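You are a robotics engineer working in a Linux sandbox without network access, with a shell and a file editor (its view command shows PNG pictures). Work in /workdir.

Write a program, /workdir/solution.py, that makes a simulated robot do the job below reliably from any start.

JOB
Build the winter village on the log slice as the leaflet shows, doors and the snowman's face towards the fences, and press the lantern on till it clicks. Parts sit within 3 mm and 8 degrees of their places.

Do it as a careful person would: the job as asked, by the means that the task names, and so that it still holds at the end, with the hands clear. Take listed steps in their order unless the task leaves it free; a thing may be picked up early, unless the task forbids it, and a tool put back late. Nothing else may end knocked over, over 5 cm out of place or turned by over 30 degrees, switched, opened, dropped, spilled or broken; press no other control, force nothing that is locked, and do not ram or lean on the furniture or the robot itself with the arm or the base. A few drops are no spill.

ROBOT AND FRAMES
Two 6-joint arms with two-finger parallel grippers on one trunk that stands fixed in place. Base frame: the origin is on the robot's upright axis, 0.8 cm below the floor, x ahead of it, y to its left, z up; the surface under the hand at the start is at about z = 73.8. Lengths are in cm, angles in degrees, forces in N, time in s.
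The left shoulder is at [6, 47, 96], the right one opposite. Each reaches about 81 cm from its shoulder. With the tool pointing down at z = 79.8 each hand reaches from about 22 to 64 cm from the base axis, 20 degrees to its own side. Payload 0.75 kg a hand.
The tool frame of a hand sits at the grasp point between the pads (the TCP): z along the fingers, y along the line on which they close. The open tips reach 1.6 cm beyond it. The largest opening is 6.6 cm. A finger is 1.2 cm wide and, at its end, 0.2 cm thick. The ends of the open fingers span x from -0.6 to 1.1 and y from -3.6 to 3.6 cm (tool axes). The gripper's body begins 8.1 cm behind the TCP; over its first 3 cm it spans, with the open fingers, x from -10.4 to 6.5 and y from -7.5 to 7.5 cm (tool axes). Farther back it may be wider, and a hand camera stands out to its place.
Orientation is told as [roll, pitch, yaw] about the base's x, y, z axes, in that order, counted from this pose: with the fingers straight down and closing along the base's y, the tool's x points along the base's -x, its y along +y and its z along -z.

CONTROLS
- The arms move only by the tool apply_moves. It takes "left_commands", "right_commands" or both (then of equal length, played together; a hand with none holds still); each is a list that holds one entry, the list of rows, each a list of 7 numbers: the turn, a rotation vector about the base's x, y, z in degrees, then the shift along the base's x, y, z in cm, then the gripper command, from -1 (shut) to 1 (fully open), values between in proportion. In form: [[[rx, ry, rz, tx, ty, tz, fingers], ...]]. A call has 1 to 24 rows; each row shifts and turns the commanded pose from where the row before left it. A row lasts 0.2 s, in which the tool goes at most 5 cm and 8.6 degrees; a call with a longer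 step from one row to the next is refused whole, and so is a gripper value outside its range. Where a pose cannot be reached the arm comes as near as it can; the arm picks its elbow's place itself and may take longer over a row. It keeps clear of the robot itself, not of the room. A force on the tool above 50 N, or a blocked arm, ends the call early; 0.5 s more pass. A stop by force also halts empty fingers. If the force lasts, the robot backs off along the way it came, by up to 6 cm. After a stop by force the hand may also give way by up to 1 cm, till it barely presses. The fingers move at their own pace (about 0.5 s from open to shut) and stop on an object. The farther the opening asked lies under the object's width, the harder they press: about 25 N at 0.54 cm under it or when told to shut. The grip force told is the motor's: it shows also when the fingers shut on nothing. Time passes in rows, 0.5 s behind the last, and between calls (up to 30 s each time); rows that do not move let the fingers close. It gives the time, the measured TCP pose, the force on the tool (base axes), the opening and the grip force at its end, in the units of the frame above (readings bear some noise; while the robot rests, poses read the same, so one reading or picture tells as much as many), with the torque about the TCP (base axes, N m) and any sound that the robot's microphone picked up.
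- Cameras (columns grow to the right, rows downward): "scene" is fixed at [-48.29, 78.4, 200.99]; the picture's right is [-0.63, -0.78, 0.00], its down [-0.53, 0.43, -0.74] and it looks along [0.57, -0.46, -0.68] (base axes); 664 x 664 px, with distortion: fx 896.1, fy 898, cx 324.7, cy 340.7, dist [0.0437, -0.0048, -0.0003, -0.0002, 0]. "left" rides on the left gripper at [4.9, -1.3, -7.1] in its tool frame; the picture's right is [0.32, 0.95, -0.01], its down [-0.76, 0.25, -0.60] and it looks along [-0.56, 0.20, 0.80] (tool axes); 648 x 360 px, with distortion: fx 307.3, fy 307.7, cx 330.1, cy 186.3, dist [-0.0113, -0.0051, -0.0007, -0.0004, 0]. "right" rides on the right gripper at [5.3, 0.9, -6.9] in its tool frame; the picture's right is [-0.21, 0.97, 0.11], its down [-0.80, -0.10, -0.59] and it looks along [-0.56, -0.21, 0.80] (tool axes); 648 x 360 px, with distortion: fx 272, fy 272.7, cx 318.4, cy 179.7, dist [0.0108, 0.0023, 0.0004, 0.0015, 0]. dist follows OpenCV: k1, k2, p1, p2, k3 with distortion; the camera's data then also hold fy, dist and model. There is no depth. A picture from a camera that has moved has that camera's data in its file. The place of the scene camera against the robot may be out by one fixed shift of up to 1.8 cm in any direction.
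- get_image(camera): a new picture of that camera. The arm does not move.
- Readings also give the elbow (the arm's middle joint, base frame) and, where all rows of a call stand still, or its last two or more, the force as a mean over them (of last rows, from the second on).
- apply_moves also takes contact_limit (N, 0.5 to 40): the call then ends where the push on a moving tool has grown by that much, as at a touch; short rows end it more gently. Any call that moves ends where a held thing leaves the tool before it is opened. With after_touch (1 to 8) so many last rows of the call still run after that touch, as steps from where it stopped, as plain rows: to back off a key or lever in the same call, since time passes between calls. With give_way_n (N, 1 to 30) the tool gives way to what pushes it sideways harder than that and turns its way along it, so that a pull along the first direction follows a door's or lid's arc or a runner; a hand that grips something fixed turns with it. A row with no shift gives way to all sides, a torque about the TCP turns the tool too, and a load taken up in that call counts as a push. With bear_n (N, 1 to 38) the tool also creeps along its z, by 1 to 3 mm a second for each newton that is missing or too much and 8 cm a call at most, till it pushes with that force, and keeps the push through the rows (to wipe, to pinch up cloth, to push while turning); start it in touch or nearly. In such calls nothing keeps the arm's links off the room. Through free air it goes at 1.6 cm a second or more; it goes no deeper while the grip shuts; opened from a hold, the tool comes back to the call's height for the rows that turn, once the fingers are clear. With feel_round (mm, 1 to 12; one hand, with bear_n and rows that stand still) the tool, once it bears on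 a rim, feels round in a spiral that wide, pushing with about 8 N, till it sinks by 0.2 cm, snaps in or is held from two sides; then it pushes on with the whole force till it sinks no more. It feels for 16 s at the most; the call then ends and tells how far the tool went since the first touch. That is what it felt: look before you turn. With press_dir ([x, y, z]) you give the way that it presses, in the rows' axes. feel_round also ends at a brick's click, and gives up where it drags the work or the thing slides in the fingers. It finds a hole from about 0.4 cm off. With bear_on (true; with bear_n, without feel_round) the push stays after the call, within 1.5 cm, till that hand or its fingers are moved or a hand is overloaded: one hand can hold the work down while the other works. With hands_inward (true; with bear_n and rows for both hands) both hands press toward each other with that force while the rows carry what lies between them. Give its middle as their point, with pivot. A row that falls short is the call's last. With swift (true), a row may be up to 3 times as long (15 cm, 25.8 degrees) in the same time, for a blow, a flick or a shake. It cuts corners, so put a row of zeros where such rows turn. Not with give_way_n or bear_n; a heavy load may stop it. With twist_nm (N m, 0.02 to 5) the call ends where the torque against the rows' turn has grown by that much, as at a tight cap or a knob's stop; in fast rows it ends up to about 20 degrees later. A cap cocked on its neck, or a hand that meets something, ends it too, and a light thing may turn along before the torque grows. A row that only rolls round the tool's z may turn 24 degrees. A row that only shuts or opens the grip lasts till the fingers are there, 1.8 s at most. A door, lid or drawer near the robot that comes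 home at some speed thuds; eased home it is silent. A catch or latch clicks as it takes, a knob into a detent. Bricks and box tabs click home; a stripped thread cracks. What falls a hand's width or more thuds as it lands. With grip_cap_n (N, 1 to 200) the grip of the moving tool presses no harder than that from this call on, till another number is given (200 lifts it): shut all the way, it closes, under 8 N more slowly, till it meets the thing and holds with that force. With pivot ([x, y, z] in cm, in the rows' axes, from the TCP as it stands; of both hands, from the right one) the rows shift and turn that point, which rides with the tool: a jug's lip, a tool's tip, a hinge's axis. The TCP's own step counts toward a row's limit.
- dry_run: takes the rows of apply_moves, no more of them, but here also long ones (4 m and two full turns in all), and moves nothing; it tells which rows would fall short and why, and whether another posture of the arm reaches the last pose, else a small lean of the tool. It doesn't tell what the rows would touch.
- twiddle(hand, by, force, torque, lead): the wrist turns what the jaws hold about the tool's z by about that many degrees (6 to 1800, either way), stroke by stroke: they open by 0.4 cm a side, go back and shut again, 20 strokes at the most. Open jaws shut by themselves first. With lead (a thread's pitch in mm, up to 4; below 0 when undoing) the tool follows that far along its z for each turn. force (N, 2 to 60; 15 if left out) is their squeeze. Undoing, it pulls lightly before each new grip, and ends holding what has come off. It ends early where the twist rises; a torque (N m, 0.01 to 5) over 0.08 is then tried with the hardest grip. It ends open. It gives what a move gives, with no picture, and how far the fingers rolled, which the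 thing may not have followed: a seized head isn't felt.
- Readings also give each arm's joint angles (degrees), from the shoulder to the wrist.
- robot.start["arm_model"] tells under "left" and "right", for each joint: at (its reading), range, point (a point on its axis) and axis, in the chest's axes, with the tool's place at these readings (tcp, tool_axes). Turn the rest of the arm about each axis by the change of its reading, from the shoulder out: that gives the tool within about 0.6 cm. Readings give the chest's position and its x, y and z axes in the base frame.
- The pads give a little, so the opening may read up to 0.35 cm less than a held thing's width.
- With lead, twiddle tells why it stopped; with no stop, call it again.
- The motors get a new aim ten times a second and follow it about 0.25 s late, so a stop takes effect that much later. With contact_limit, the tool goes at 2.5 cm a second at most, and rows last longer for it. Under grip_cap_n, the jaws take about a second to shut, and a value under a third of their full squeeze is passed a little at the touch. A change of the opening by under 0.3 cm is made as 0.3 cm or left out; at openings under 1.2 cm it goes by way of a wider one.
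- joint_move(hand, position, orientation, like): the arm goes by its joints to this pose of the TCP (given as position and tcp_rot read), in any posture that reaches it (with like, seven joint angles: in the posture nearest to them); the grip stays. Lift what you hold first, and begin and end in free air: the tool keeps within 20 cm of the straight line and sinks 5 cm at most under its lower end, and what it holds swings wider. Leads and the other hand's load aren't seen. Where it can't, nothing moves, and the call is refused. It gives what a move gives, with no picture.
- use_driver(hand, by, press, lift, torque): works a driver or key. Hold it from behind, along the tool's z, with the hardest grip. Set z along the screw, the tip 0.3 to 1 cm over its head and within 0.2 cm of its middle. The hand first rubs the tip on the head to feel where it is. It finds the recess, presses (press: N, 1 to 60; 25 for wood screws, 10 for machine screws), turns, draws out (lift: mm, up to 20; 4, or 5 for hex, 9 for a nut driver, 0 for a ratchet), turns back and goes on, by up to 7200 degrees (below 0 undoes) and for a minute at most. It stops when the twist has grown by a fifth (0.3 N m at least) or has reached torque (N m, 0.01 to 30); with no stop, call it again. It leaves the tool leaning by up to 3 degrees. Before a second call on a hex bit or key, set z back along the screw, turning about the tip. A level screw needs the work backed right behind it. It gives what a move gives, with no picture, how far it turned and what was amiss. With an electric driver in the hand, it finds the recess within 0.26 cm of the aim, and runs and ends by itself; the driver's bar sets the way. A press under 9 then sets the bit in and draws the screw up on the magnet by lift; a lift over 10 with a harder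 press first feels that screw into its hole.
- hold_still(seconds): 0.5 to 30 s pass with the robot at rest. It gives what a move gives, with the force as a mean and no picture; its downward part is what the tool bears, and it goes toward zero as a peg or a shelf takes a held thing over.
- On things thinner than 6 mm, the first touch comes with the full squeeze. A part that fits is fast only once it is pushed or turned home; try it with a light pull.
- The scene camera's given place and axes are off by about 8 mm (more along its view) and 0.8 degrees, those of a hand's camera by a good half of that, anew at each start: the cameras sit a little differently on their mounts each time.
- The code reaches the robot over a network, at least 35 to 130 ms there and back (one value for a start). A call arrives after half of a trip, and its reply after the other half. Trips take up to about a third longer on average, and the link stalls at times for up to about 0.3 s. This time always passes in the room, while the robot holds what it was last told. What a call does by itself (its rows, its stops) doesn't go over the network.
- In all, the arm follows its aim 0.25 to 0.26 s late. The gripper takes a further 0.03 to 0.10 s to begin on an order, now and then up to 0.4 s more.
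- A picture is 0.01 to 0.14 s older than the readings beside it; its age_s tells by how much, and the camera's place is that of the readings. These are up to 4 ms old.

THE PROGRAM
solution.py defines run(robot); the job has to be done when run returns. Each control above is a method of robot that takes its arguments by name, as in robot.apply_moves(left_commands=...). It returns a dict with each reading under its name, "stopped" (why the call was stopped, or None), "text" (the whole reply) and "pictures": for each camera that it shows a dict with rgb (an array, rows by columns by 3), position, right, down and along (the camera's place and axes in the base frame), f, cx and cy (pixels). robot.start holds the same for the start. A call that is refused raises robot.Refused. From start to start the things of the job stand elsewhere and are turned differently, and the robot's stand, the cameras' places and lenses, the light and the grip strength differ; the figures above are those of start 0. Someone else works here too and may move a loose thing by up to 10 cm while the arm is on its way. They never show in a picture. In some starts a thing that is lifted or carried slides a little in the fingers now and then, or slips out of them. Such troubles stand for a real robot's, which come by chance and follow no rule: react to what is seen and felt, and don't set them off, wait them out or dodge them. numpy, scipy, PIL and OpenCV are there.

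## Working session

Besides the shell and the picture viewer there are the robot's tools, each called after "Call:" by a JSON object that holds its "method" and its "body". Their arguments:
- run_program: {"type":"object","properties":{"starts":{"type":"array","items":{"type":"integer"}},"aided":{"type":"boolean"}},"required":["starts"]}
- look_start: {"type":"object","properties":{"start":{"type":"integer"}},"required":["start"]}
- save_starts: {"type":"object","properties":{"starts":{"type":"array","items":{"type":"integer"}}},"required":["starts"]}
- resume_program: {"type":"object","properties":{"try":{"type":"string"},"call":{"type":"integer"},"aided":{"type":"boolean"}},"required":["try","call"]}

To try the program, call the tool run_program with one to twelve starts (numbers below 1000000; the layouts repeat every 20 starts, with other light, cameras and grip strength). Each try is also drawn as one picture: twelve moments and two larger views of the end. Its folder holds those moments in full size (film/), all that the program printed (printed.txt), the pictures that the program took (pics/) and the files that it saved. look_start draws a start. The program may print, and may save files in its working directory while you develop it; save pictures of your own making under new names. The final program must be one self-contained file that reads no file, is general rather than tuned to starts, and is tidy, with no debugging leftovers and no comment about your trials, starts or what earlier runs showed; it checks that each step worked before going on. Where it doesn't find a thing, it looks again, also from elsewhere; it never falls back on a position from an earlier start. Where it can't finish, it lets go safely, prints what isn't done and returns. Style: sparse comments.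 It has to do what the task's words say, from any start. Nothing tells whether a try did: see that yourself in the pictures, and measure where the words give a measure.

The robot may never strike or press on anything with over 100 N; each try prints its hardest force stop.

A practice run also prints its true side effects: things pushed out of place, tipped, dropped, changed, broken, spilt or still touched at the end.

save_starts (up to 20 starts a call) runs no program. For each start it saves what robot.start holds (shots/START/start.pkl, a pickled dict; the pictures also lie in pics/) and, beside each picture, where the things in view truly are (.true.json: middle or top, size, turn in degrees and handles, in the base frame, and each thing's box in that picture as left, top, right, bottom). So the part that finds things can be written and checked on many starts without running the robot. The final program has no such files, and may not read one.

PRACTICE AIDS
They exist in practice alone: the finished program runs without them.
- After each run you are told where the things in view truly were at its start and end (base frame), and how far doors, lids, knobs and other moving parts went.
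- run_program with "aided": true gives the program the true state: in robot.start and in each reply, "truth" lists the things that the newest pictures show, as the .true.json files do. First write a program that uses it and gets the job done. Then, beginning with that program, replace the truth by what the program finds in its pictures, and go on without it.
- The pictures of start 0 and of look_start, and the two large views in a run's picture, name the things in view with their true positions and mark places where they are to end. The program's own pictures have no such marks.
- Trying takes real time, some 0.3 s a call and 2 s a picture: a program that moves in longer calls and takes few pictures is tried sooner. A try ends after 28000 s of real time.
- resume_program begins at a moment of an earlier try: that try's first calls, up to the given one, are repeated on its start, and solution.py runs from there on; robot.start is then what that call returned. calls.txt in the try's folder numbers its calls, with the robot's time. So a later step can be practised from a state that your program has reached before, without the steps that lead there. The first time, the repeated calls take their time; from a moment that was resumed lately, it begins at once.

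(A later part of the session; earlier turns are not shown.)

Call:
{"method": "run_program", "body": {"starts": [0,1,3,4,7,8,9,11,12,14,15,18], "aided": true}}

```text
start 0: the program crashed; ended at 39 s after 23 calls; force stops 0; side effects: none; picture: runs/006_start0/film.png
truly, at the start (base frame, cm): log slice middle [45.0, 4.1, 76.2], turned -90.0 degrees; white church middle [52.8, 28.5, 77.6], turned -97.0 degrees; white tower middle [26.9, 35.1, 79.6], turned 19.0 degrees; red cottage middle [61.3, -14.9, 77.3], turned 89.0 degrees; blue church roof middle [45.4, 26.7, 76.5], turned -110.0 degrees; brown cottage roof middle [52.2, -19.9, 76.5], turned 169.0 degrees; blue spire middle [40.5, 36.0, 77.5], turned -153.0 degrees; tall green fir middle [34.6, 34.2, 79.4], turned -120.0 degrees; tall green fir middle [62.6, -25.9, 79.4], turned -157.0 degrees; small teal spruce middle [48.4, 41.0, 78.4], turned 92.0 degrees; small teal spruce middle [55.8, -27.1, 78.4], turned -3.0 degrees; snowman body middle [46.1, -28.8, 77.4], turned -55.0 degrees; snowman head middle [45.1, -22.5, 76.6], turned 110.0 degrees; top hat middle [41.1, -34.2, 75.9], turned -105.0 degrees; lamp post middle [35.8, 26.8, 77.5], turned -38.0 degrees; short picket fence middle [30.8, 21.2, 77.1], turned -75.0 degrees
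truly, at the end (base frame, cm): log slice middle [45.0, 4.1, 76.2], turned -90.0 degrees; white church middle [52.8, 28.5, 77.6], turned -97.0 degrees; white tower middle [26.9, 35.1, 79.6], turned 19.0 degrees; red cottage middle [61.3, -14.9, 77.3], turned 89.0 degrees; blue church roof middle [45.4, 26.7, 76.5], turned -110.0 degrees; brown cottage roof middle [52.2, -19.9, 76.5], turned 169.0 degrees; blue spire middle [40.5, 36.0, 77.5], turned -153.0 degrees; tall green fir middle [34.6, 34.2, 79.4], turned -120.0 degrees; tall green fir middle [62.6, -25.9, 79.4], turned -157.0 degrees; small teal spruce middle [48.4, 41.0, 78.4], turned 92.0 degrees; small teal spruce middle [55.8, -27.1, 78.4], turned -3.0 degrees; snowman body middle [46.1, -28.8, 77.4], turned -55.0 degrees; snowman head middle [45.1, -22.5, 76.6], turned 110.0 degrees; top hat middle [41.1, -34.2, 75.9], turned -105.0 degrees; short picket fence middle [30.8, 21.2, 77.1], turned -75.0 degrees; short picket fence middle [38.2, -25.9, 77.1], turned -154.0 degrees
Traceback (most recent call last):
  File "solution.py", line 525, in run
    _run(_R)
    ~~~~^^^^
  File "solution.py", line 483, in run
    for arm, S in calibrate(robot, arms, [(30, 0, 0), (28, 45, -10), (24, 100, 0), (26, 140, -10), (24, 40, 30), (24, 0, 35), (24, -45, 20), (26, -100, -5), (22, -20, -15), (36, 10, 0)]):
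                  ~~~~~~~~~^^^^^^^^^^^^^^^^^^^^^^^^^^^^^^^^^^^^^^^^^^^^^^^^^^^^^^^^^^^^^^^^^^^^^^^^^^^^^^^^^^^^^^^^^^^^^^^^^^^^^^^^^^^^^^^^^^^^^^^^^^^^^^^^^^^^^^^^^^^^^^^^^^^^^^^^^^^^^^^
  File "solution.py", line 477, in calibrate
    note(arm.errors[:15] / DEG, arm.errors[15:18], arm.errors[18:21] / DEG, arm.errors[21:], r.std(), S[:3, 3], heading(S) / DEG)
                                                                                             ^
UnboundLocalError: cannot access local variable 'r' where it is not associated with a value

start 1: the program crashed; ended at 70 s after 48 calls; force stops 0; side effects: none; picture: runs/006_start1/film.png
truly, at the start (base frame, cm): log slice middle [46.9, 3.2, 75.1], turned -73.0 degrees; white church middle [57.0, 24.7, 76.5], turned 92.0 degrees; white tower middle [33.9, 33.1, 78.5], turned -171.0 degrees; red cottage middle [57.7, -21.8, 76.2], turned 171.0 degrees; blue church roof middle [47.6, 23.8, 75.4], turned 166.0 degrees; brown cottage roof middle [49.8, -19.5, 75.4], turned -176.0 degrees; blue spire middle [50.3, -32.0, 76.4], turned 59.0 degrees; tall green fir middle [39.9, 34.5, 78.3], turned -14.0 degrees; tall green fir middle [58.6, -30.6, 78.3], turned -104.0 degrees; small teal spruce middle [52.1, 35.3, 77.3], turned -117.0 degrees; small teal spruce middle [45.7, 35.1, 77.3], turned 98.0 degrees; snowman body middle [41.7, -33.2, 76.3], turned -174.0 degrees; snowman head middle [43.6, -24.9, 75.5], turned 142.0 degrees; top hat middle [35.9, -33.8, 74.8], turned 27.0 degrees; lamp post middle [27.4, 41.9, 76.0], turned -152.0 degrees; short picket fence middle [34.4, 22.8, 76.0], turned -77.0 degrees
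truly, at the end (base frame, cm): log slice middle [46.9, 3.2, 75.1], turned -73.0 degrees; white church middle [57.0, 24.7, 76.5], turned 92.0 degrees; white tower middle [33.9, 33.1, 78.5], turned -171.0 degrees; red cottage middle [57.7, -21.8, 76.2], turned 171.0 degrees; blue church roof middle [47.6, 23.8, 75.4], turned 166.0 degrees; brown cottage roof middle [49.8, -19.5, 75.4], turned -176.0 degrees; blue spire middle [50.3, -32.0, 76.4], turned 59.0 degrees; tall green fir middle [58.6, -30.6, 78.3], turned -104.0 degrees; small teal spruce middle [52.1, 35.3, 77.3], turned -117.0 degrees; small teal spruce middle [45.7, 35.1, 77.3], turned 98.0 degrees; snowman body middle [41.7, -33.2, 76.3], turned -174.0 degrees; snowman head middle [43.6, -24.9, 75.5], turned 142.0 degrees; top hat middle [35.9, -33.8, 74.8], turned 27.0 degrees; lamp post middle [27.4, 41.9, 76.0], turned -152.0 degrees; short picket fence middle [34.4, 22.8, 76.0], turned -77.0 degrees; short picket fence middle [36.5, -25.2, 76.0], turned 88.0 degrees
Traceback (most recent call last):
  File "solution.py", line 525, in run
    _run(_R)
    ~~~~^^^^
  File "solution.py", line 495, in run
    arm.follow(arm.line(T))
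    ~~~~~~~~~~^^^^^^^^^^^^^
  File "solution.py", line 392, in follow
    self.send(np.r_[change(poses[:-1], poses[1:]), np.zeros((pause, 6))], **options)
    ~~~~~~~~~^^^^^^^^^^^^^^^^^^^^^^^^^^^^^^^^^^^^^^^^^^^^^^^^^^^^^^^^^^^^^^^^^^^^^^^
  File "solution.py", line 375, in send
    self.read(self.robot.apply_moves(**{self.name + '_commands': [rows]}, **options))
              ~~~~~~~~~~~~~~~~~~~~~~^^^^^^^^^^^^^^^^^^^^^^^^^^^^^^^^^^^^^^^^^^^^^^^^
  File "solution.py", line 507, in call
    o = getattr(s.r, name)(**k)
Refused: row 1 steps farther than a row can; nothing moved

start 3: the program crashed; ended at 68 s after 48 calls; force stops 0; side effects: none; picture: runs/006_start3/film.png
truly, at the start (base frame, cm): log slice middle [40.9, 11.7, 75.6], turned -101.0 degrees; white church middle [50.8, 34.8, 76.9], turned -159.0 degrees; white tower middle [42.0, 44.2, 79.0], turned 53.0 degrees; red cottage middle [55.8, -6.3, 76.6], turned 142.0 degrees; blue church roof middle [40.1, 35.5, 75.9], turned -89.0 degrees; brown cottage roof middle [45.5, -10.3, 75.9], turned -2.0 degrees; blue spire middle [49.3, -18.0, 76.9], turned 93.0 degrees; tall green fir middle [32.5, 42.9, 78.8], turned 177.0 degrees; tall green fir middle [54.2, -19.7, 78.8], turned 159.0 degrees; small teal spruce middle [26.6, 43.8, 77.8], turned 63.0 degrees; small teal spruce middle [50.5, 46.3, 77.8], turned -179.0 degrees; snowman body middle [42.3, -20.0, 76.7], turned -157.0 degrees; snowman head middle [38.1, -13.2, 75.9], turned 68.0 degrees; top hat middle [31.1, -22.3, 75.3], turned -128.0 degrees; lamp post middle [33.9, 37.1, 76.9], turned -22.0 degrees; short picket fence middle [28.4, 33.8, 76.5], turned 0.0 degrees
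truly, at the end (base frame, cm): log slice middle [40.9, 11.7, 75.6], turned -101.0 degrees; white church middle [50.8, 34.8, 76.9], turned -159.0 degrees; white tower middle [42.0, 44.2, 79.0], turned 53.0 degrees; red cottage middle [55.8, -6.3, 76.6], turned 142.0 degrees; blue church roof middle [40.1, 35.5, 75.9], turned -89.0 degrees; brown cottage roof middle [45.5, -10.3, 75.9], turned -2.0 degrees; blue spire middle [49.3, -18.0, 76.9], turned 93.0 degrees; tall green fir middle [32.5, 42.9, 78.8], turned 177.0 degrees; tall green fir middle [54.2, -19.7, 78.8], turned 159.0 degrees; small teal spruce middle [26.6, 43.8, 77.8], turned 63.0 degrees; small teal spruce middle [50.5, 46.3, 77.8], turned -179.0 degrees; snowman body middle [42.3, -20.0, 76.7], turned -157.0 degrees; snowman head middle [38.1, -13.2, 75.9], turned 68.0 degrees; top hat middle [31.1, -22.3, 75.3], turned -128.0 degrees; short picket fence middle [31.5, -11.3, 76.5], turned 103.0 degrees; yellow lantern middle [29.8, -3.2, 75.5], turned -93.0 degrees
Traceback (most recent call last):
  File "solution.py", line 525, in run
    _run(_R)
    ~~~~^^^^
  File "solution.py", line 495, in run
    arm.follow(arm.line(T))
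    ~~~~~~~~~~^^^^^^^^^^^^^
  File "solution.py", line 392, in follow
    self.send(np.r_[change(poses[:-1], poses[1:]), np.zeros((pause, 6))], **options)
    ~~~~~~~~~^^^^^^^^^^^^^^^^^^^^^^^^^^^^^^^^^^^^^^^^^^^^^^^^^^^^^^^^^^^^^^^^^^^^^^^
  File "solution.py", line 375, in send
    self.read(self.robot.apply_moves(**{self.name + '_commands': [rows]}, **options))
              ~~~~~~~~~~~~~~~~~~~~~~^^^^^^^^^^^^^^^^^^^^^^^^^^^^^^^^^^^^^^^^^^^^^^^^
  File "solution.py", line 507, in call
    o = getattr(s.r, name)(**k)
Refused: row 1 steps farther than a row can; nothing moved

start 4: the program crashed; ended at 72 s after 48 calls; force stops 0; side effects: none; picture: runs/006_start4/film.png
truly, at the start (base frame, cm): log slice middle [51.6, 2.9, 76.3], turned -100.0 degrees; white church middle [62.1, 26.0, 77.6], turned -103.0 degrees; white tower middle [37.6, 37.7, 79.7], turned -50.0 degrees; red cottage middle [60.6, -19.5, 77.3], turned 151.0 degrees; blue church roof middle [55.6, 26.4, 76.6], turned 71.0 degrees; brown cottage roof middle [53.2, -19.6, 76.6], turned -106.0 degrees; blue spire middle [54.7, 40.0, 77.6], turned -180.0 degrees; tall green fir middle [45.0, 40.1, 79.4], turned 66.0 degrees; tall green fir middle [60.1, -27.3, 79.4], turned -105.0 degrees; small teal spruce middle [62.5, 37.0, 78.4], turned 31.0 degrees; small teal spruce middle [53.6, -27.5, 78.4], turned -43.0 degrees; snowman body middle [46.9, -29.7, 77.4], turned -177.0 degrees; snowman head middle [47.8, -20.3, 76.6], turned -76.0 degrees; top hat middle [36.6, -29.9, 76.0], turned 78.0 degrees; lamp post middle [46.2, 29.8, 77.6], turned 62.0 degrees; short picket fence middle [36.7, 27.1, 77.2], turned 72.0 degrees
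truly, at the end (base frame, cm): log slice middle [51.6, 2.9, 76.3], turned -100.0 degrees; white church middle [62.1, 26.0, 77.6], turned -103.0 degrees; white tower middle [37.6, 37.7, 79.7], turned -50.0 degrees; red cottage middle [60.6, -19.5, 77.3], turned 151.0 degrees; blue church roof middle [55.6, 26.4, 76.6], turned 71.0 degrees; brown cottage roof middle [53.2, -19.6, 76.6], turned -106.0 degrees; blue spire middle [54.7, 40.0, 77.6], turned -180.0 degrees; tall green fir middle [45.0, 40.1, 79.4], turned 66.0 degrees; tall green fir middle [60.1, -27.3, 79.4], turned -105.0 degrees; small teal spruce middle [62.5, 37.0, 78.4], turned 31.0 degrees; small teal spruce middle [53.6, -27.5, 78.4], turned -43.0 degrees; snowman body middle [46.9, -29.7, 77.4], turned -177.0 degrees; snowman head middle [47.8, -20.3, 76.6], turned -76.0 degrees; top hat middle [36.6, -29.9, 76.0], turned 78.0 degrees; short picket fence middle [36.7, 27.1, 77.2], turned 72.0 degrees; short picket fence middle [40.1, -20.2, 77.2], turned 57.0 degrees
Traceback (most recent call last):
  File "solution.py", line 525, in run
    _run(_R)
    ~~~~^^^^
  File "solution.py", line 495, in run
    arm.follow(arm.line(T))
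    ~~~~~~~~~~^^^^^^^^^^^^^
  File "solution.py", line 392, in follow
    self.send(np.r_[change(poses[:-1], poses[1:]), np.zeros((pause, 6))], **options)
    ~~~~~~~~~^^^^^^^^^^^^^^^^^^^^^^^^^^^^^^^^^^^^^^^^^^^^^^^^^^^^^^^^^^^^^^^^^^^^^^^
  File "solution.py", line 375, in send
    self.read(self.robot.apply_moves(**{self.name + '_commands': [rows]}, **options))
              ~~~~~~~~~~~~~~~~~~~~~~^^^^^^^^^^^^^^^^^^^^^^^^^^^^^^^^^^^^^^^^^^^^^^^^
  File "solution.py", line 507, in call
    o = getattr(s.r, name)(**k)
Refused: row 1 steps farther than a row can; nothing moved

start 7: the program crashed; ended at 67 s after 48 calls; force stops 0; side effects: none; picture: runs/006_start7/film.png
truly, at the start (base frame, cm): log slice middle [49.9, 12.6, 75.1], turned -105.0 degrees; white church middle [63.0, 35.2, 76.4], turned 131.0 degrees; white tower middle [63.0, 45.5, 78.5], turned 14.0 degrees; red cottage middle [63.5, -6.0, 76.1], turned 45.0 degrees; blue church roof middle [53.5, 36.9, 75.4], turned 23.0 degrees; brown cottage roof middle [52.7, -10.7, 75.4], turned 9.0 degrees; blue spire middle [37.3, 45.7, 76.4], turned -76.0 degrees; tall green fir middle [47.0, 48.3, 78.2], turned 155.0 degrees; tall green fir middle [61.7, -17.5, 78.2], turned -13.0 degrees; small teal spruce middle [54.4, 48.7, 77.2], turned 165.0 degrees; small teal spruce middle [56.1, -18.3, 77.2], turned -76.0 degrees; snowman body middle [45.6, -20.6, 76.2], turned -44.0 degrees; snowman head middle [45.1, -10.5, 75.4], turned -143.0 degrees; top hat middle [35.8, -19.5, 74.8], turned -81.0 degrees; lamp post middle [46.0, 39.5, 76.4], turned -46.0 degrees; short picket fence middle [38.4, 34.6, 76.0], turned -178.0 degrees
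truly, at the end (base frame, cm): log slice middle [49.9, 12.6, 75.1], turned -105.0 degrees; white church middle [63.0, 35.2, 76.4], turned 131.0 degrees; white tower middle [63.0, 45.5, 78.5], turned 14.0 degrees; red cottage middle [63.5, -6.0, 76.1], turned 45.0 degrees; blue church roof middle [53.5, 36.9, 75.4], turned 23.0 degrees; brown cottage roof middle [52.7, -10.7, 75.4], turned 9.0 degrees; blue spire middle [37.3, 45.7, 76.4], turned -76.0 degrees; tall green fir middle [47.0, 48.3, 78.2], turned 155.0 degrees; tall green fir middle [61.7, -17.5, 78.2], turned -13.0 degrees; small teal spruce middle [54.4, 48.7, 77.2], turned 165.0 degrees; small teal spruce middle [56.1, -18.3, 77.2], turned -76.0 degrees; snowman body middle [45.6, -20.6, 76.2], turned -44.0 degrees; snowman head middle [45.1, -10.5, 75.4], turned -143.0 degrees; top hat middle [35.8, -19.5, 74.8], turned -81.0 degrees; lamp post middle [46.0, 39.5, 76.4], turned -46.0 degrees; short picket fence middle [38.4, 34.6, 76.0], turned -178.0 degrees
Traceback (most recent call last):
  File "solution.py", line 525, in run
    _run(_R)
    ~~~~^^^^
  File "solution.py", line 495, in run
    arm.follow(arm.line(T))
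    ~~~~~~~~~~^^^^^^^^^^^^^
  File "solution.py", line 392, in follow
    self.send(np.r_[change(poses[:-1], poses[1:]), np.zeros((pause, 6))], **options)
    ~~~~~~~~~^^^^^^^^^^^^^^^^^^^^^^^^^^^^^^^^^^^^^^^^^^^^^^^^^^^^^^^^^^^^^^^^^^^^^^^
  File "solution.py", line 375, in send
    self.read(self.robot.apply_moves(**{self.name + '_commands': [rows]}, **options))
              ~~~~~~~~~~~~~~~~~~~~~~^^^^^^^^^^^^^^^^^^^^^^^^^^^^^^^^^^^^^^^^^^^^^^^^
  File "solution.py", line 507, in call
    o = getattr(s.r, name)(**k)
Refused: row 1 steps farther than a row can; nothing moved

start 8: the program crashed; ended at 73 s after 48 calls; force stops 0; side effects: none; picture: runs/006_start8/film.png
truly, at the start (base frame, cm): log slice middle [39.5, -12.5, 74.8], turned -105.0 degrees; white church middle [54.1, 7.8, 76.1], turned -59.0 degrees; white tower middle [57.4, 21.0, 78.2], turned -111.0 degrees; red cottage middle [48.3, -35.0, 75.8], turned 157.0 degrees; blue church roof middle [48.8, 13.8, 75.1], turned -2.0 degrees; brown cottage roof middle [39.6, -34.1, 75.1], turned 102.0 degrees; blue spire middle [34.5, 25.7, 76.1], turned -61.0 degrees; tall green fir middle [42.6, 24.4, 77.9], turned 8.0 degrees; tall green fir middle [43.9, -44.3, 77.9], turned -40.0 degrees; small teal spruce middle [50.3, 22.5, 76.9], turned -84.0 degrees; small teal spruce middle [35.6, -46.8, 76.9], turned 176.0 degrees; snowman body middle [28.5, -41.2, 75.9], turned -107.0 degrees; snowman head middle [29.1, -35.8, 75.1], turned 147.0 degrees; top hat middle [22.4, -39.3, 74.5], turned 42.0 degrees; lamp post middle [41.5, 14.1, 76.1], turned -16.0 degrees; short picket fence middle [33.7, 14.0, 75.7], turned 84.0 degrees
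truly, at the end (base frame, cm): log slice middle [39.5, -12.5, 74.8], turned -105.0 degrees; white church middle [54.1, 7.8, 76.1], turned -59.0 degrees; white tower middle [57.4, 21.0, 78.2], turned -111.0 degrees; red cottage middle [48.3, -35.0, 75.8], turned 157.0 degrees; blue church roof middle [48.8, 13.8, 75.1], turned -2.0 degrees; brown cottage roof middle [39.6, -34.1, 75.1], turned 102.0 degrees; blue spire middle [34.5, 25.7, 76.1], turned -61.0 degrees; tall green fir middle [42.6, 24.4, 77.9], turned 8.0 degrees; tall green fir middle [43.9, -44.3, 77.9], turned -40.0 degrees; small teal spruce middle [50.3, 22.5, 76.9], turned -84.0 degrees; small teal spruce middle [35.6, -46.8, 76.9], turned 176.0 degrees; snowman body middle [28.5, -41.2, 75.9], turned -107.0 degrees; snowman head middle [29.1, -35.8, 75.1], turned 147.0 degrees; top hat middle [22.4, -39.3, 74.5], turned 42.0 degrees; lamp post middle [41.5, 14.1, 76.1], turned -16.0 degrees; short picket fence middle [33.7, 14.0, 75.7], turned 84.0 degrees
Traceback (most recent call last):
  File "solution.py", line 525, in run
    _run(_R)
    ~~~~^^^^
  File "solution.py", line 495, in run
    arm.follow(arm.line(T))
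    ~~~~~~~~~~^^^^^^^^^^^^^
  File "solution.py", line 392, in follow
    self.send(np.r_[change(poses[:-1], poses[1:]), np.zeros((pause, 6))], **options)
    ~~~~~~~~~^^^^^^^^^^^^^^^^^^^^^^^^^^^^^^^^^^^^^^^^^^^^^^^^^^^^^^^^^^^^^^^^^^^^^^^
  File "solution.py", line 375, in send
    self.read(self.robot.apply_moves(**{self.name + '_commands': [rows]}, **options))
              ~~~~~~~~~~~~~~~~~~~~~~^^^^^^^^^^^^^^^^^^^^^^^^^^^^^^^^^^^^^^^^^^^^^^^^
  File "solution.py", line 507, in call
    o = getattr(s.r, name)(**k)
Refused: row 1 steps farther than a row can; nothing moved

start 9: the program crashed; ended at 65 s after 48 calls; force stops 0; side effects: none; picture: runs/006_start9/film.png
truly, at the start (base frame, cm): log slice middle [45.7, 16.0, 75.1], turned -68.0 degrees; white church middle [53.3, 40.3, 76.5], turned -123.0 degrees; white tower middle [27.9, 46.7, 78.5], turned 57.0 degrees; red cottage middle [61.2, -1.0, 76.2], turned -159.0 degrees; blue church roof middle [43.6, 43.8, 75.4], turned -89.0 degrees; brown cottage roof middle [53.3, -4.9, 75.4], turned -6.0 degrees; blue spire middle [49.4, 55.2, 76.4], turned 71.0 degrees; tall green fir middle [35.8, 50.0, 78.3], turned -153.0 degrees; tall green fir middle [63.4, -13.4, 78.3], turned -107.0 degrees; small teal spruce middle [58.7, -11.4, 77.3], turned 129.0 degrees; small teal spruce middle [41.1, 51.0, 77.3], turned -11.0 degrees; snowman body middle [47.9, -17.4, 76.3], turned 71.0 degrees; snowman head middle [45.0, -7.4, 75.5], turned -109.0 degrees; top hat middle [40.3, -15.8, 74.8], turned 76.0 degrees; lamp post middle [36.2, 41.3, 76.4], turned 77.0 degrees; short picket fence middle [29.2, 38.4, 76.0], turned -141.0 degrees
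truly, at the end (base frame, cm): log slice middle [45.7, 16.0, 75.1], turned -68.0 degrees; white church middle [53.3, 40.3, 76.5], turned -123.0 degrees; white tower middle [27.9, 46.7, 78.5], turned 57.0 degrees; red cottage middle [61.2, -1.0, 76.2], turned -159.0 degrees; blue church roof middle [43.6, 43.8, 75.4], turned -89.0 degrees; brown cottage roof middle [53.3, -4.9, 75.4], turned -6.0 degrees; tall green fir middle [35.8, 50.0, 78.3], turned -153.0 degrees; tall green fir middle [63.4, -13.4, 78.3], turned -107.0 degrees; small teal spruce middle [58.7, -11.4, 77.3], turned 129.0 degrees; small teal spruce middle [41.1, 51.0, 77.3], turned -11.0 degrees; snowman body middle [47.9, -17.4, 76.3], turned 71.0 degrees; snowman head middle [45.0, -7.4, 75.5], turned -109.0 degrees; top hat middle [40.3, -15.8, 74.8], turned 76.0 degrees; lamp post middle [36.2, 41.3, 76.4], turned 77.0 degrees; short picket fence middle [29.2, 38.4, 76.0], turned -141.0 degrees; short picket fence middle [38.2, -7.8, 76.0], turned -117.0 degrees
Traceback (most recent call last):
  File "solution.py", line 525, in run
    _run(_R)
    ~~~~^^^^
  File "solution.py", line 495, in run
    arm.follow(arm.line(T))
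    ~~~~~~~~~~^^^^^^^^^^^^^
  File "solution.py", line 392, in follow
    self.send(np.r_[change(poses[:-1], poses[1:]), np.zeros((pause, 6))], **options)
    ~~~~~~~~~^^^^^^^^^^^^^^^^^^^^^^^^^^^^^^^^^^^^^^^^^^^^^^^^^^^^^^^^^^^^^^^^^^^^^^^
  File "solution.py", line 375, in send
    self.read(self.robot.apply_moves(**{self.name + '_commands': [rows]}, **options))
              ~~~~~~~~~~~~~~~~~~~~~~^^^^^^^^^^^^^^^^^^^^^^^^^^^^^^^^^^^^^^^^^^^^^^^^
  File "solution.py", line 507, in call
    o = getattr(s.r, name)(**k)
Refused: row 1 steps farther than a row can; nothing moved

start 11: the program crashed; ended at 67 s after 48 calls; force stops 0; side effects: none; picture: runs/006_start11/film.png
truly, at the start (base frame, cm): log slice middle [39.8, 10.3, 75.1], turned -95.0 degrees; white church middle [46.8, 34.2, 76.4], turned -166.0 degrees; white tower middle [46.0, 45.4, 78.5], turned 24.0 degrees; red cottage middle [51.5, -9.3, 76.1], turned -75.0 degrees; blue church roof middle [36.5, 37.5, 75.4], turned -31.0 degrees; brown cottage roof middle [44.2, -9.8, 75.4], turned 101.0 degrees; blue spire middle [34.8, 47.3, 76.4], turned -103.0 degrees; tall green fir middle [26.1, 45.7, 78.2], turned 1.0 degrees; tall green fir middle [52.8, -20.1, 78.2], turned 28.0 degrees; small teal spruce middle [22.8, 40.7, 77.2], turned 26.0 degrees; small teal spruce middle [45.7, -19.4, 77.2], turned -31.0 degrees; snowman body middle [39.6, -23.7, 76.2], turned 157.0 degrees; snowman head middle [36.3, -14.3, 75.4], turned -123.0 degrees; top hat middle [31.5, -24.6, 74.8], turned -139.0 degrees; lamp post middle [29.3, 35.5, 76.4], turned -176.0 degrees; short picket fence middle [23.5, 31.9, 76.0], turned 99.0 degrees
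truly, at the end (base frame, cm): log slice middle [39.8, 10.3, 75.1], turned -95.0 degrees; white church middle [46.8, 34.2, 76.4], turned -166.0 degrees; white tower middle [46.0, 45.4, 78.5], turned 24.0 degrees; red cottage middle [51.5, -9.3, 76.1], turned -75.0 degrees; blue church roof middle [36.5, 37.5, 75.4], turned -31.0 degrees; brown cottage roof middle [44.2, -9.8, 75.4], turned 101.0 degrees; blue spire middle [34.8, 47.3, 76.4], turned -103.0 degrees; tall green fir middle [26.1, 45.7, 78.2], turned 1.0 degrees; tall green fir middle [52.8, -20.1, 78.2], turned 28.0 degrees; small teal spruce middle [22.8, 40.7, 77.2], turned 26.0 degrees; small teal spruce middle [45.7, -19.4, 77.2], turned -31.0 degrees; snowman body middle [39.6, -23.7, 76.2], turned 157.0 degrees; snowman head middle [36.3, -14.3, 75.4], turned -123.0 degrees; top hat middle [31.5, -24.6, 74.8], turned -139.0 degrees; lamp post middle [29.3, 35.5, 76.4], turned -176.0 degrees; short picket fence middle [23.5, 31.9, 76.0], turned 99.0 degrees
Traceback (most recent call last):
  File "solution.py", line 525, in run
    _run(_R)
    ~~~~^^^^
  File "solution.py", line 495, in run
    arm.follow(arm.line(T))
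    ~~~~~~~~~~^^^^^^^^^^^^^
  File "solution.py", line 392, in follow
    self.send(np.r_[change(poses[:-1], poses[1:]), np.zeros((pause, 6))], **options)
    ~~~~~~~~~^^^^^^^^^^^^^^^^^^^^^^^^^^^^^^^^^^^^^^^^^^^^^^^^^^^^^^^^^^^^^^^^^^^^^^^
  File "solution.py", line 375, in send
    self.read(self.robot.apply_moves(**{self.name + '_commands': [rows]}, **options))
              ~~~~~~~~~~~~~~~~~~~~~~^^^^^^^^^^^^^^^^^^^^^^^^^^^^^^^^^^^^^^^^^^^^^^^^
  File "solution.py", line 507, in call
    o = getattr(s.r, name)(**k)
Refused: row 1 steps farther than a row can; nothing moved

start 12: the program crashed; ended at 69 s after 48 calls; force stops 0; side effects: none; picture: runs/006_start12/film.png
truly, at the start (base frame, cm): log slice middle [45.0, 4.4, 75.7], turned -86.0 degrees; white church middle [59.2, 23.5, 77.1], turned 105.0 degrees; white tower middle [40.6, -32.0, 79.1], turned -107.0 degrees; red cottage middle [52.1, -18.6, 76.8], turned 3.0 degrees; blue church roof middle [50.0, 25.9, 76.0], turned -134.0 degrees; brown cottage roof middle [43.9, -17.6, 76.0], turned 61.0 degrees; blue spire middle [53.9, 35.3, 77.0], turned -37.0 degrees; tall green fir middle [46.2, 36.4, 78.9], turned 160.0 degrees; tall green fir middle [51.0, -30.1, 78.9], turned -27.0 degrees; small teal spruce middle [36.8, 37.5, 77.9], turned -104.0 degrees; small teal spruce middle [59.5, 38.1, 77.9], turned 74.0 degrees; snowman body middle [33.8, -26.4, 76.9], turned -85.0 degrees; snowman head middle [35.2, -21.1, 76.1], turned -144.0 degrees; top hat middle [23.8, -27.8, 75.4], turned 99.0 degrees; lamp post middle [43.4, 29.7, 77.0], turned 42.0 degrees; short picket fence middle [37.1, 27.9, 76.6], turned -137.0 degrees
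truly, at the end (base frame, cm): log slice middle [45.0, 4.4, 75.7], turned -86.0 degrees; white church middle [59.2, 23.5, 77.1], turned 105.0 degrees; white tower middle [40.6, -32.0, 79.1], turned -107.0 degrees; red cottage middle [52.1, -18.6, 76.8], turned 3.0 degrees; blue church roof middle [50.0, 25.9, 76.0], turned -134.0 degrees; brown cottage roof middle [43.9, -17.6, 76.0], turned 61.0 degrees; blue spire middle [53.9, 35.3, 77.0], turned -37.0 degrees; tall green fir middle [46.2, 36.4, 78.9], turned 160.0 degrees; tall green fir middle [51.0, -30.1, 78.9], turned -27.0 degrees; small teal spruce middle [36.8, 37.5, 77.9], turned -104.0 degrees; small teal spruce middle [59.5, 38.1, 77.9], turned 74.0 degrees; snowman body middle [33.8, -26.4, 76.9], turned -85.0 degrees; snowman head middle [35.2, -21.1, 76.1], turned -144.0 degrees; top hat middle [23.8, -27.8, 75.4], turned 99.0 degrees; lamp post middle [43.4, 29.7, 77.0], turned 42.0 degrees; short picket fence middle [37.1, 27.9, 76.6], turned -137.0 degrees
Traceback (most recent call last):
  File "solution.py", line 525, in run
    _run(_R)
    ~~~~^^^^
  File "solution.py", line 495, in run
    arm.follow(arm.line(T))
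    ~~~~~~~~~~^^^^^^^^^^^^^
  File "solution.py", line 392, in follow
    self.send(np.r_[change(poses[:-1], poses[1:]), np.zeros((pause, 6))], **options)
    ~~~~~~~~~^^^^^^^^^^^^^^^^^^^^^^^^^^^^^^^^^^^^^^^^^^^^^^^^^^^^^^^^^^^^^^^^^^^^^^^
  File "solution.py", line 375, in send
    self.read(self.robot.apply_moves(**{self.name + '_commands': [rows]}, **options))
              ~~~~~~~~~~~~~~~~~~~~~~^^^^^^^^^^^^^^^^^^^^^^^^^^^^^^^^^^^^^^^^^^^^^^^^
  File "solution.py", line 507, in call
    o = getattr(s.r, name)(**k)
Refused: row 1 steps farther than a row can; nothing moved

start 14: the program crashed; ended at 36 s after 23 calls; force stops 0; side effects: none; picture: runs/006_start14/film.png
truly, at the start (base frame, cm): log slice middle [54.9, 3.6, 75.3], turned -87.0 degrees; white church middle [61.1, 27.0, 76.6], turned 131.0 degrees; white tower middle [60.5, -28.9, 78.7], turned -171.0 degrees; red cottage middle [66.2, -17.4, 76.3], turned -79.0 degrees; blue church roof middle [52.6, 31.6, 75.6], turned 77.0 degrees; brown cottage roof middle [60.0, -18.7, 75.6], turned 29.0 degrees; blue spire middle [35.5, 38.6, 76.6], turned 158.0 degrees; tall green fir middle [42.7, 39.2, 78.5], turned -109.0 degrees; tall green fir middle [66.8, -28.2, 78.5], turned 104.0 degrees; small teal spruce middle [51.0, 41.3, 77.5], turned -79.0 degrees; small teal spruce middle [62.2, 38.6, 77.5], turned -53.0 degrees; snowman body middle [53.1, -25.4, 76.4], turned -24.0 degrees; snowman head middle [50.6, -19.8, 75.6], turned -73.0 degrees; top hat middle [46.5, -26.9, 75.0], turned 110.0 degrees; lamp post middle [45.9, 30.2, 76.6], turned 74.0 degrees; short picket fence middle [39.9, 27.5, 76.2], turned 47.0 degrees
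truly, at the end (base frame, cm): log slice middle [54.9, 3.6, 75.3], turned -87.0 degrees; white church middle [61.1, 27.0, 76.6], turned 131.0 degrees; white tower middle [60.5, -28.9, 78.7], turned -171.0 degrees; red cottage middle [66.2, -17.4, 76.3], turned -79.0 degrees; blue church roof middle [52.6, 31.6, 75.6], turned 77.0 degrees; brown cottage roof middle [60.0, -18.7, 75.6], turned 29.0 degrees; blue spire middle [35.5, 38.6, 76.6], turned 158.0 degrees; tall green fir middle [42.7, 39.2, 78.5], turned -109.0 degrees; tall green fir middle [66.8, -28.2, 78.5], turned 104.0 degrees; small teal spruce middle [51.0, 41.3, 77.5], turned -79.0 degrees; small teal spruce middle [62.2, 38.6, 77.5], turned -53.0 degrees; snowman body middle [53.1, -25.4, 76.4], turned -24.0 degrees; snowman head middle [50.6, -19.8, 75.6], turned -73.0 degrees; top hat middle [46.5, -26.9, 75.0], turned 110.0 degrees; lamp post middle [45.9, 30.2, 76.6], turned 74.0 degrees; short picket fence middle [39.9, 27.5, 76.2], turned 47.0 degrees
Traceback (most recent call last):
  File "solution.py", line 525, in run
    _run(_R)
    ~~~~^^^^
  File "solution.py", line 483, in run
    for arm, S in calibrate(robot, arms, [(30, 0, 0), (28, 45, -10), (24, 100, 0), (26, 140, -10), (24, 40, 30), (24, 0, 35), (24, -45, 20), (26, -100, -5), (22, -20, -15), (36, 10, 0)]):
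                  ~~~~~~~~~^^^^^^^^^^^^^^^^^^^^^^^^^^^^^^^^^^^^^^^^^^^^^^^^^^^^^^^^^^^^^^^^^^^^^^^^^^^^^^^^^^^^^^^^^^^^^^^^^^^^^^^^^^^^^^^^^^^^^^^^^^^^^^^^^^^^^^^^^^^^^^^^^^^^^^^^^^^^^^^
  File "solution.py", line 477, in calibrate
    note(arm.errors[:15] / DEG, arm.errors[15:18], arm.errors[18:21] / DEG, arm.errors[21:], r.std(), S[:3, 3], heading(S) / DEG)
                                                                                             ^
UnboundLocalError: cannot access local variable 'r' where it is not associated with a value

start 15: the program crashed; ended at 64 s after 37 calls; force stops 0; side effects: none; picture: runs/006_start15/film.png
truly, at the start (base frame, cm): log slice middle [47.6, -3.7, 75.8], turned -81.0 degrees; white church middle [60.2, 17.4, 77.1], turned 112.0 degrees; white tower middle [46.2, -38.3, 79.2], turned 91.0 degrees; red cottage middle [53.0, -28.2, 76.8], turned 133.0 degrees; blue church roof middle [51.4, 18.8, 76.1], turned -20.0 degrees; brown cottage roof middle [45.9, -28.3, 76.1], turned 107.0 degrees; blue spire middle [53.5, 24.9, 77.1], turned 163.0 degrees; tall green fir middle [48.5, 27.7, 79.0], turned -60.0 degrees; tall green fir middle [51.3, -40.2, 79.0], turned 168.0 degrees; small teal spruce middle [63.3, 26.4, 78.0], turned 64.0 degrees; small teal spruce middle [38.1, 30.8, 78.0], turned 30.0 degrees; snowman body middle [36.0, -38.7, 76.9], turned 25.0 degrees; snowman head middle [38.1, -30.9, 76.1], turned 74.0 degrees; top hat middle [30.0, -35.0, 75.5], turned 129.0 degrees; lamp post middle [45.5, 19.4, 77.1], turned 71.0 degrees; short picket fence middle [36.8, 16.4, 76.7], turned -70.0 degrees
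truly, at the end (base frame, cm): log slice middle [47.6, -3.7, 75.8], turned -81.0 degrees; white church middle [60.2, 17.4, 77.1], turned 112.0 degrees; white tower middle [46.2, -38.3, 79.2], turned 91.0 degrees; red cottage middle [53.0, -28.2, 76.8], turned 133.0 degrees; blue church roof middle [51.4, 18.8, 76.1], turned -20.0 degrees; brown cottage roof middle [45.9, -28.3, 76.1], turned 107.0 degrees; blue spire middle [53.5, 24.9, 77.1], turned 163.0 degrees; tall green fir middle [48.5, 27.7, 79.0], turned -60.0 degrees; tall green fir middle [51.3, -40.2, 79.0], turned 168.0 degrees; small teal spruce middle [63.3, 26.4, 78.0], turned 64.0 degrees; small teal spruce middle [38.1, 30.8, 78.0], turned 30.0 degrees; snowman body middle [36.0, -38.7, 76.9], turned 25.0 degrees; snowman head middle [38.1, -30.9, 76.1], turned 74.0 degrees; top hat middle [30.0, -35.0, 75.5], turned 129.0 degrees; lamp post middle [45.5, 19.4, 77.1], turned 71.0 degrees; short picket fence middle [36.8, 16.4, 76.7], turned -70.0 degrees
Traceback (most recent call last):
  File "solution.py", line 525, in run
    _run(_R)
    ~~~~^^^^
  File "solution.py", line 492, in run
    arm.follow(arm.sweep(T)); arm.follow(arm.line(shift(-8.5 * UP) @ T))
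                              ~~~~~~~~~~^^^^^^^^^^^^^^^^^^^^^^^^^^^^^^^^
  File "solution.py", line 392, in follow
    self.send(np.r_[change(poses[:-1], poses[1:]), np.zeros((pause, 6))], **options)
    ~~~~~~~~~^^^^^^^^^^^^^^^^^^^^^^^^^^^^^^^^^^^^^^^^^^^^^^^^^^^^^^^^^^^^^^^^^^^^^^^
  File "solution.py", line 375, in send
    self.read(self.robot.apply_moves(**{self.name + '_commands': [rows]}, **options))
              ~~~~~~~~~~~~~~~~~~~~~~^^^^^^^^^^^^^^^^^^^^^^^^^^^^^^^^^^^^^^^^^^^^^^^^
  File "solution.py", line 507, in call
    o = getattr(s.r, name)(**k)
Refused: row 2 steps farther than a row can; nothing moved

start 18: the program crashed; ended at 67 s after 48 calls; force stops 0; side effects: none; picture: runs/006_start18/film.png
truly, at the start (base frame, cm): log slice middle [45.6, 8.9, 75.8], turned -70.0 degrees; white church middle [57.7, 30.3, 77.2], turned 87.0 degrees; white tower middle [33.6, 38.3, 79.2], turned 152.0 degrees; red cottage middle [58.2, -12.4, 76.9], turned 135.0 degrees; blue church roof middle [47.6, 30.2, 76.1], turned 43.0 degrees; brown cottage roof middle [50.5, -14.5, 76.1], turned 74.0 degrees; blue spire middle [45.0, 40.9, 77.1], turned -158.0 degrees; tall green fir middle [38.3, 41.6, 79.0], turned -82.0 degrees; tall green fir middle [60.2, -22.5, 79.0], turned 76.0 degrees; small teal spruce middle [53.9, -23.8, 78.0], turned -120.0 degrees; small teal spruce middle [57.5, 40.6, 78.0], turned -50.0 degrees; snowman body middle [42.6, -26.0, 77.0], turned 168.0 degrees; snowman head middle [43.5, -20.0, 76.2], turned 41.0 degrees; top hat middle [38.4, -26.9, 75.5], turned -40.0 degrees; lamp post middle [40.1, 32.2, 77.1], turned -67.0 degrees; short picket fence middle [31.7, 31.0, 76.7], turned 124.0 degrees
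truly, at the end (base frame, cm): log slice middle [45.6, 8.9, 75.8], turned -70.0 degrees; white church middle [57.7, 30.3, 77.2], turned 87.0 degrees; white tower middle [33.6, 38.3, 79.2], turned 152.0 degrees; red cottage middle [58.2, -12.4, 76.9], turned 135.0 degrees; blue church roof middle [47.6, 30.2, 76.1], turned 43.0 degrees; brown cottage roof middle [50.5, -14.5, 76.1], turned 74.0 degrees; blue spire middle [45.0, 40.9, 77.1], turned -158.0 degrees; tall green fir middle [38.3, 41.6, 79.0], turned -82.0 degrees; tall green fir middle [60.2, -22.5, 79.0], turned 76.0 degrees; small teal spruce middle [53.9, -23.8, 78.0], turned -120.0 degrees; small teal spruce middle [57.5, 40.6, 78.0], turned -50.0 degrees; snowman body middle [42.6, -26.0, 77.0], turned 168.0 degrees; snowman head middle [43.5, -20.0, 76.2], turned 41.0 degrees; top hat middle [38.4, -26.9, 75.5], turned -40.0 degrees; lamp post middle [40.1, 32.2, 77.1], turned -67.0 degrees; short picket fence middle [31.7, 31.0, 76.7], turned 124.0 degrees
Traceback (most recent call last):
  File "solution.py", line 525, in run
    _run(_R)
    ~~~~^^^^
  File "solution.py", line 495, in run
    arm.follow(arm.line(T))
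    ~~~~~~~~~~^^^^^^^^^^^^^
  File "solution.py", line 392, in follow
    self.send(np.r_[change(poses[:-1], poses[1:]), np.zeros((pause, 6))], **options)
    ~~~~~~~~~^^^^^^^^^^^^^^^^^^^^^^^^^^^^^^^^^^^^^^^^^^^^^^^^^^^^^^^^^^^^^^^^^^^^^^^
  File "solution.py", line 375, in send
    self.read(self.robot.apply_moves(**{self.name + '_commands': [rows]}, **options))
              ~~~~~~~~~~~~~~~~~~~~~~^^^^^^^^^^^^^^^^^^^^^^^^^^^^^^^^^^^^^^^^^^^^^^^^
  File "solution.py", line 507, in call
    o = getattr(s.r, name)(**k)
Refused: row 1 steps farther than a row can; nothing moved
```

```bash
cd /workdir; cat tmp/ps.txt; ls -la --time-style=full-iso runs/006_start*/{solution.py,log.pkl} | awk '{print $7,$9}' | cut -c1-8,19- | tr '\n' ' '; echo; cat runs/006_start14/notes.txt | cut -c1-170 | head -14; for d in runs/006*; do grep -hE "^ *[0-9]+ +[0-9]+ +[0-9]+ \[" $d/notes.txt | cut -c16- | tr -s ' '; done
```

```text
USER       PID %CPU %MEM    VSZ   RSS TTY      STAT START   TIME COMMAND
               total        used        free      shared  buff/cache   available
Mem:            3984         861        2696          13         648        3123
Swap:              0           0           0
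17:21:31 runs/006_start0/log.pkl 17:20:56 runs/006_start0/solution.py 17:22:28 runs/006_start1/log.pkl 17:21:31 runs/006_start1/solution.py 17:21:33 runs/006_start11/log.pkl 17:20:36 runs/006_start11/solution.py 17:22:18 runs/006_start12/log.pkl 17:21:20 runs/006_start12/solution.py 17:21:09 runs/006_start14/log.pkl 17:20:40 runs/006_start14/solution.py 17:21:36 runs/006_start15/log.pkl 17:20:43 runs/006_start15/solution.py 17:21:37 runs/006_start18/log.pkl 17:20:40 runs/006_start18/solution.py 17:22:20 runs/006_start3/log.pkl 17:21:23 runs/006_start3/solution.py 17:22:03 runs/006_start4/log.pkl 17:21:03 runs/006_start4/solution.py 17:22:13 runs/006_start7/log.pkl 17:21:18 runs/006_start7/solution.py 17:22:01 runs/006_start8/log.pkl 17:21:01 runs/006_start8/solution.py 17:21:54 runs/006_start9/log.pkl 17:20:57 runs/006_start9/solution.py 
   3     6    1 scene [49.26  9.67 80.95] -84.51 0.35
   5     9    1 left 0 [ 44.44  12.99 101.53] 0.18 [-8.85 -0.5  -1.09  0.84 -4.66  1.19] miss [ 0.35 -0.23 -0.08 -0.32 -0.06 -0.24]
   7    12    1 left 1 [44.23  8.84 99.68] 0.17 [ 5.21 -1.93 -9.65  1.05 -0.6   0.53] miss [0.02 0.21 0.02 0.1  0.08 0.17]
   9    15    1 left 2 [48.33  8.25 94.33] 0.16 [  0.44  -1.45 -13.73   2.6   -0.31   0.44] miss [-0.1  -0.43  0.24  0.32  0.15 -0.02]
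  11    18    1 left 3 [49.75  8.4  98.32] 0.24 [-2.7  -0.78  0.73 -1.21 -1.9  -0.23] miss [ 0.48  0.82 -0.08 -0.26  0.02 -0.21]
  13    22    1 left 4 [38.63  9.71 92.17] 0.20 [ 1.58 -0.19  3.64  0.3   0.61  0.91] miss [-0.15  0.81 -0.36 -0.01  0.01  0.12]
  15    24    1 left 5 [39.05 18.1  92.29] 0.22 [ 2.25  0.25 -4.14 -1.03 -1.26 -0.02] miss [-0.24  0.23  0.06  0.14  0.19  0.22]
  17    27    1 left 6 [48.53 18.16 93.84] 0.18 [ 5.85 -3.74  3.62  1.17  1.41 -0.41] miss [-0.07 -0.18  0.09 -0.04 -0.16  0.02]
  19    30    1 left 7 [49.91 10.35 96.37] 0.18 [ 4.35 -4.22  1.56  1.33  1.09  0.17] miss [-0.03  0.29 -0.37 -0.19 -0.22 -0.  ]
  21    33    2 left 8 [48.49 11.19 94.33] 0.24 [-6.44 -0.48  2.74  1.01 -0.45  0.39] miss [ 0.55  0.63  0.23  0.18  0.34 -0.4 ]
  23    36    2 left 9 [ 41.76  12.78 107.08] 0.15 [-7.2  -3.68 -4.52  0.36 -0.6  -0.24] miss [-0.13 -0.53 -0.1  -0.21 -0.27  0.14]
 [ 0.2 -0.25 0.46 0.81 -2.51 2.81 0. 0.02 -0.06 -0.02 -0.06 0. -0.06 0.06 0. ] [0.01 0.02 0.02] [-0.07 -0.42 -0. ] [-0.26 0.19 0.83] 0.33 [47.87 3.62 76.37] -72.11
 [ 0.07 -0.16 0.42 -3.39 -2.18 1.85 0. 0.05 -0.24 -0.09 0. 0. -0.02 -0.07 0. ] [-0.01 0.02 -0.01] [-0.41 -0.22 0.09] [-0.26 -0. -0.73] 0.38 [39.81 9.36 76.13] -96.32
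 [ 0.06 -0.25 0.15 -1.97 0.54 -1.02 0. 0.09 0. -0.26 -0.12 0. 0. -0.07 0. ] [0. 0. 0.01] [ 0.22 0.02 -0.13] [ 0.2 0.33 -0.18] 0.27 [44.43 3.84 77.09] -86.67
 [-0.01 -0.09 0.06 0.76 0.07 -0.49 0. 0.06 0.05 -0.09 -0.08 0. 0.02 -0.06 -0. ] [-0. 0. 0.01] [-0.11 -0.11 -0.2 ] [0.31 0.24 0.2 ] 0.25 [47.73 -3.5 77.1 ] -81.38
 [-0.12 -0.13 0.06 -2.3 1.1 -4.58 0. -0.13 -0.14 -0.15 -0.16 0. -0.15 0.19 -0. ] [-0.02 -0. -0.01] [-0.07 0.15 -0.21] [-0.46 0.3 1.77] 0.44 [44.64 8.05 77.17] -71.36
 [-0.24 0.03 -0.07 1.27 0.96 1.04 0. -0.06 0.01 0.09 -0.01 0. -0.09 0.14 -0. ] [-0.01 -0.02 0. ] [ 0.32 -0.1 -0.04] [ 0.3 -0.13 -0.34] 0.25 [40.71 11.86 76.78] -100.65
 [ 0.2 0.15 -0.2 -6.14 0.15 -0.07 0. 0.02 -0.17 -0.26 -0.21 0. 0.07 -0.19 0. ] [0. 0.01 0.01] [0.48 0.29 0.17] [0.18 0.35 0.01] 0.63 [50.35 0.95 77.53] -101.79
 [ 0.01 -0.18 0.37 -2.25 -0.45 1.96 0. 0.06 -0.15 -0.13 -0.01 0. -0.11 0.04 0. ] [-0.02 0.02 0.01] [ 0.61 -0.22 -0.02] [0.21 0.12 0.67] 0.28 [49.52 11.86 76.24] -106.15
 [ 1.47 -0.26 0.02 -3.01 -1.54 -3.08 0. -0.05 0.01 0.2 -0.02 0. -0.14 0.27 0. ] [ 0.02 0.01 -0.01] [-0.25 0.59 0.12] [0.04 0.27 0.88] 2.15 [ 40.53 -12.42 75.74] -104.46
 [-0.03 0.01 -0.3 -2.74 -1.66 0.27 0. -0.05 -0.04 -0.02 -0.09 0. -0.09 0.08 -0. ] [-0.01 -0.01 0.01] [-0.22 0.11 0.16] [-0.22 0.16 0.52] 0.35 [45.95 15.14 76.39] -69.13
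```

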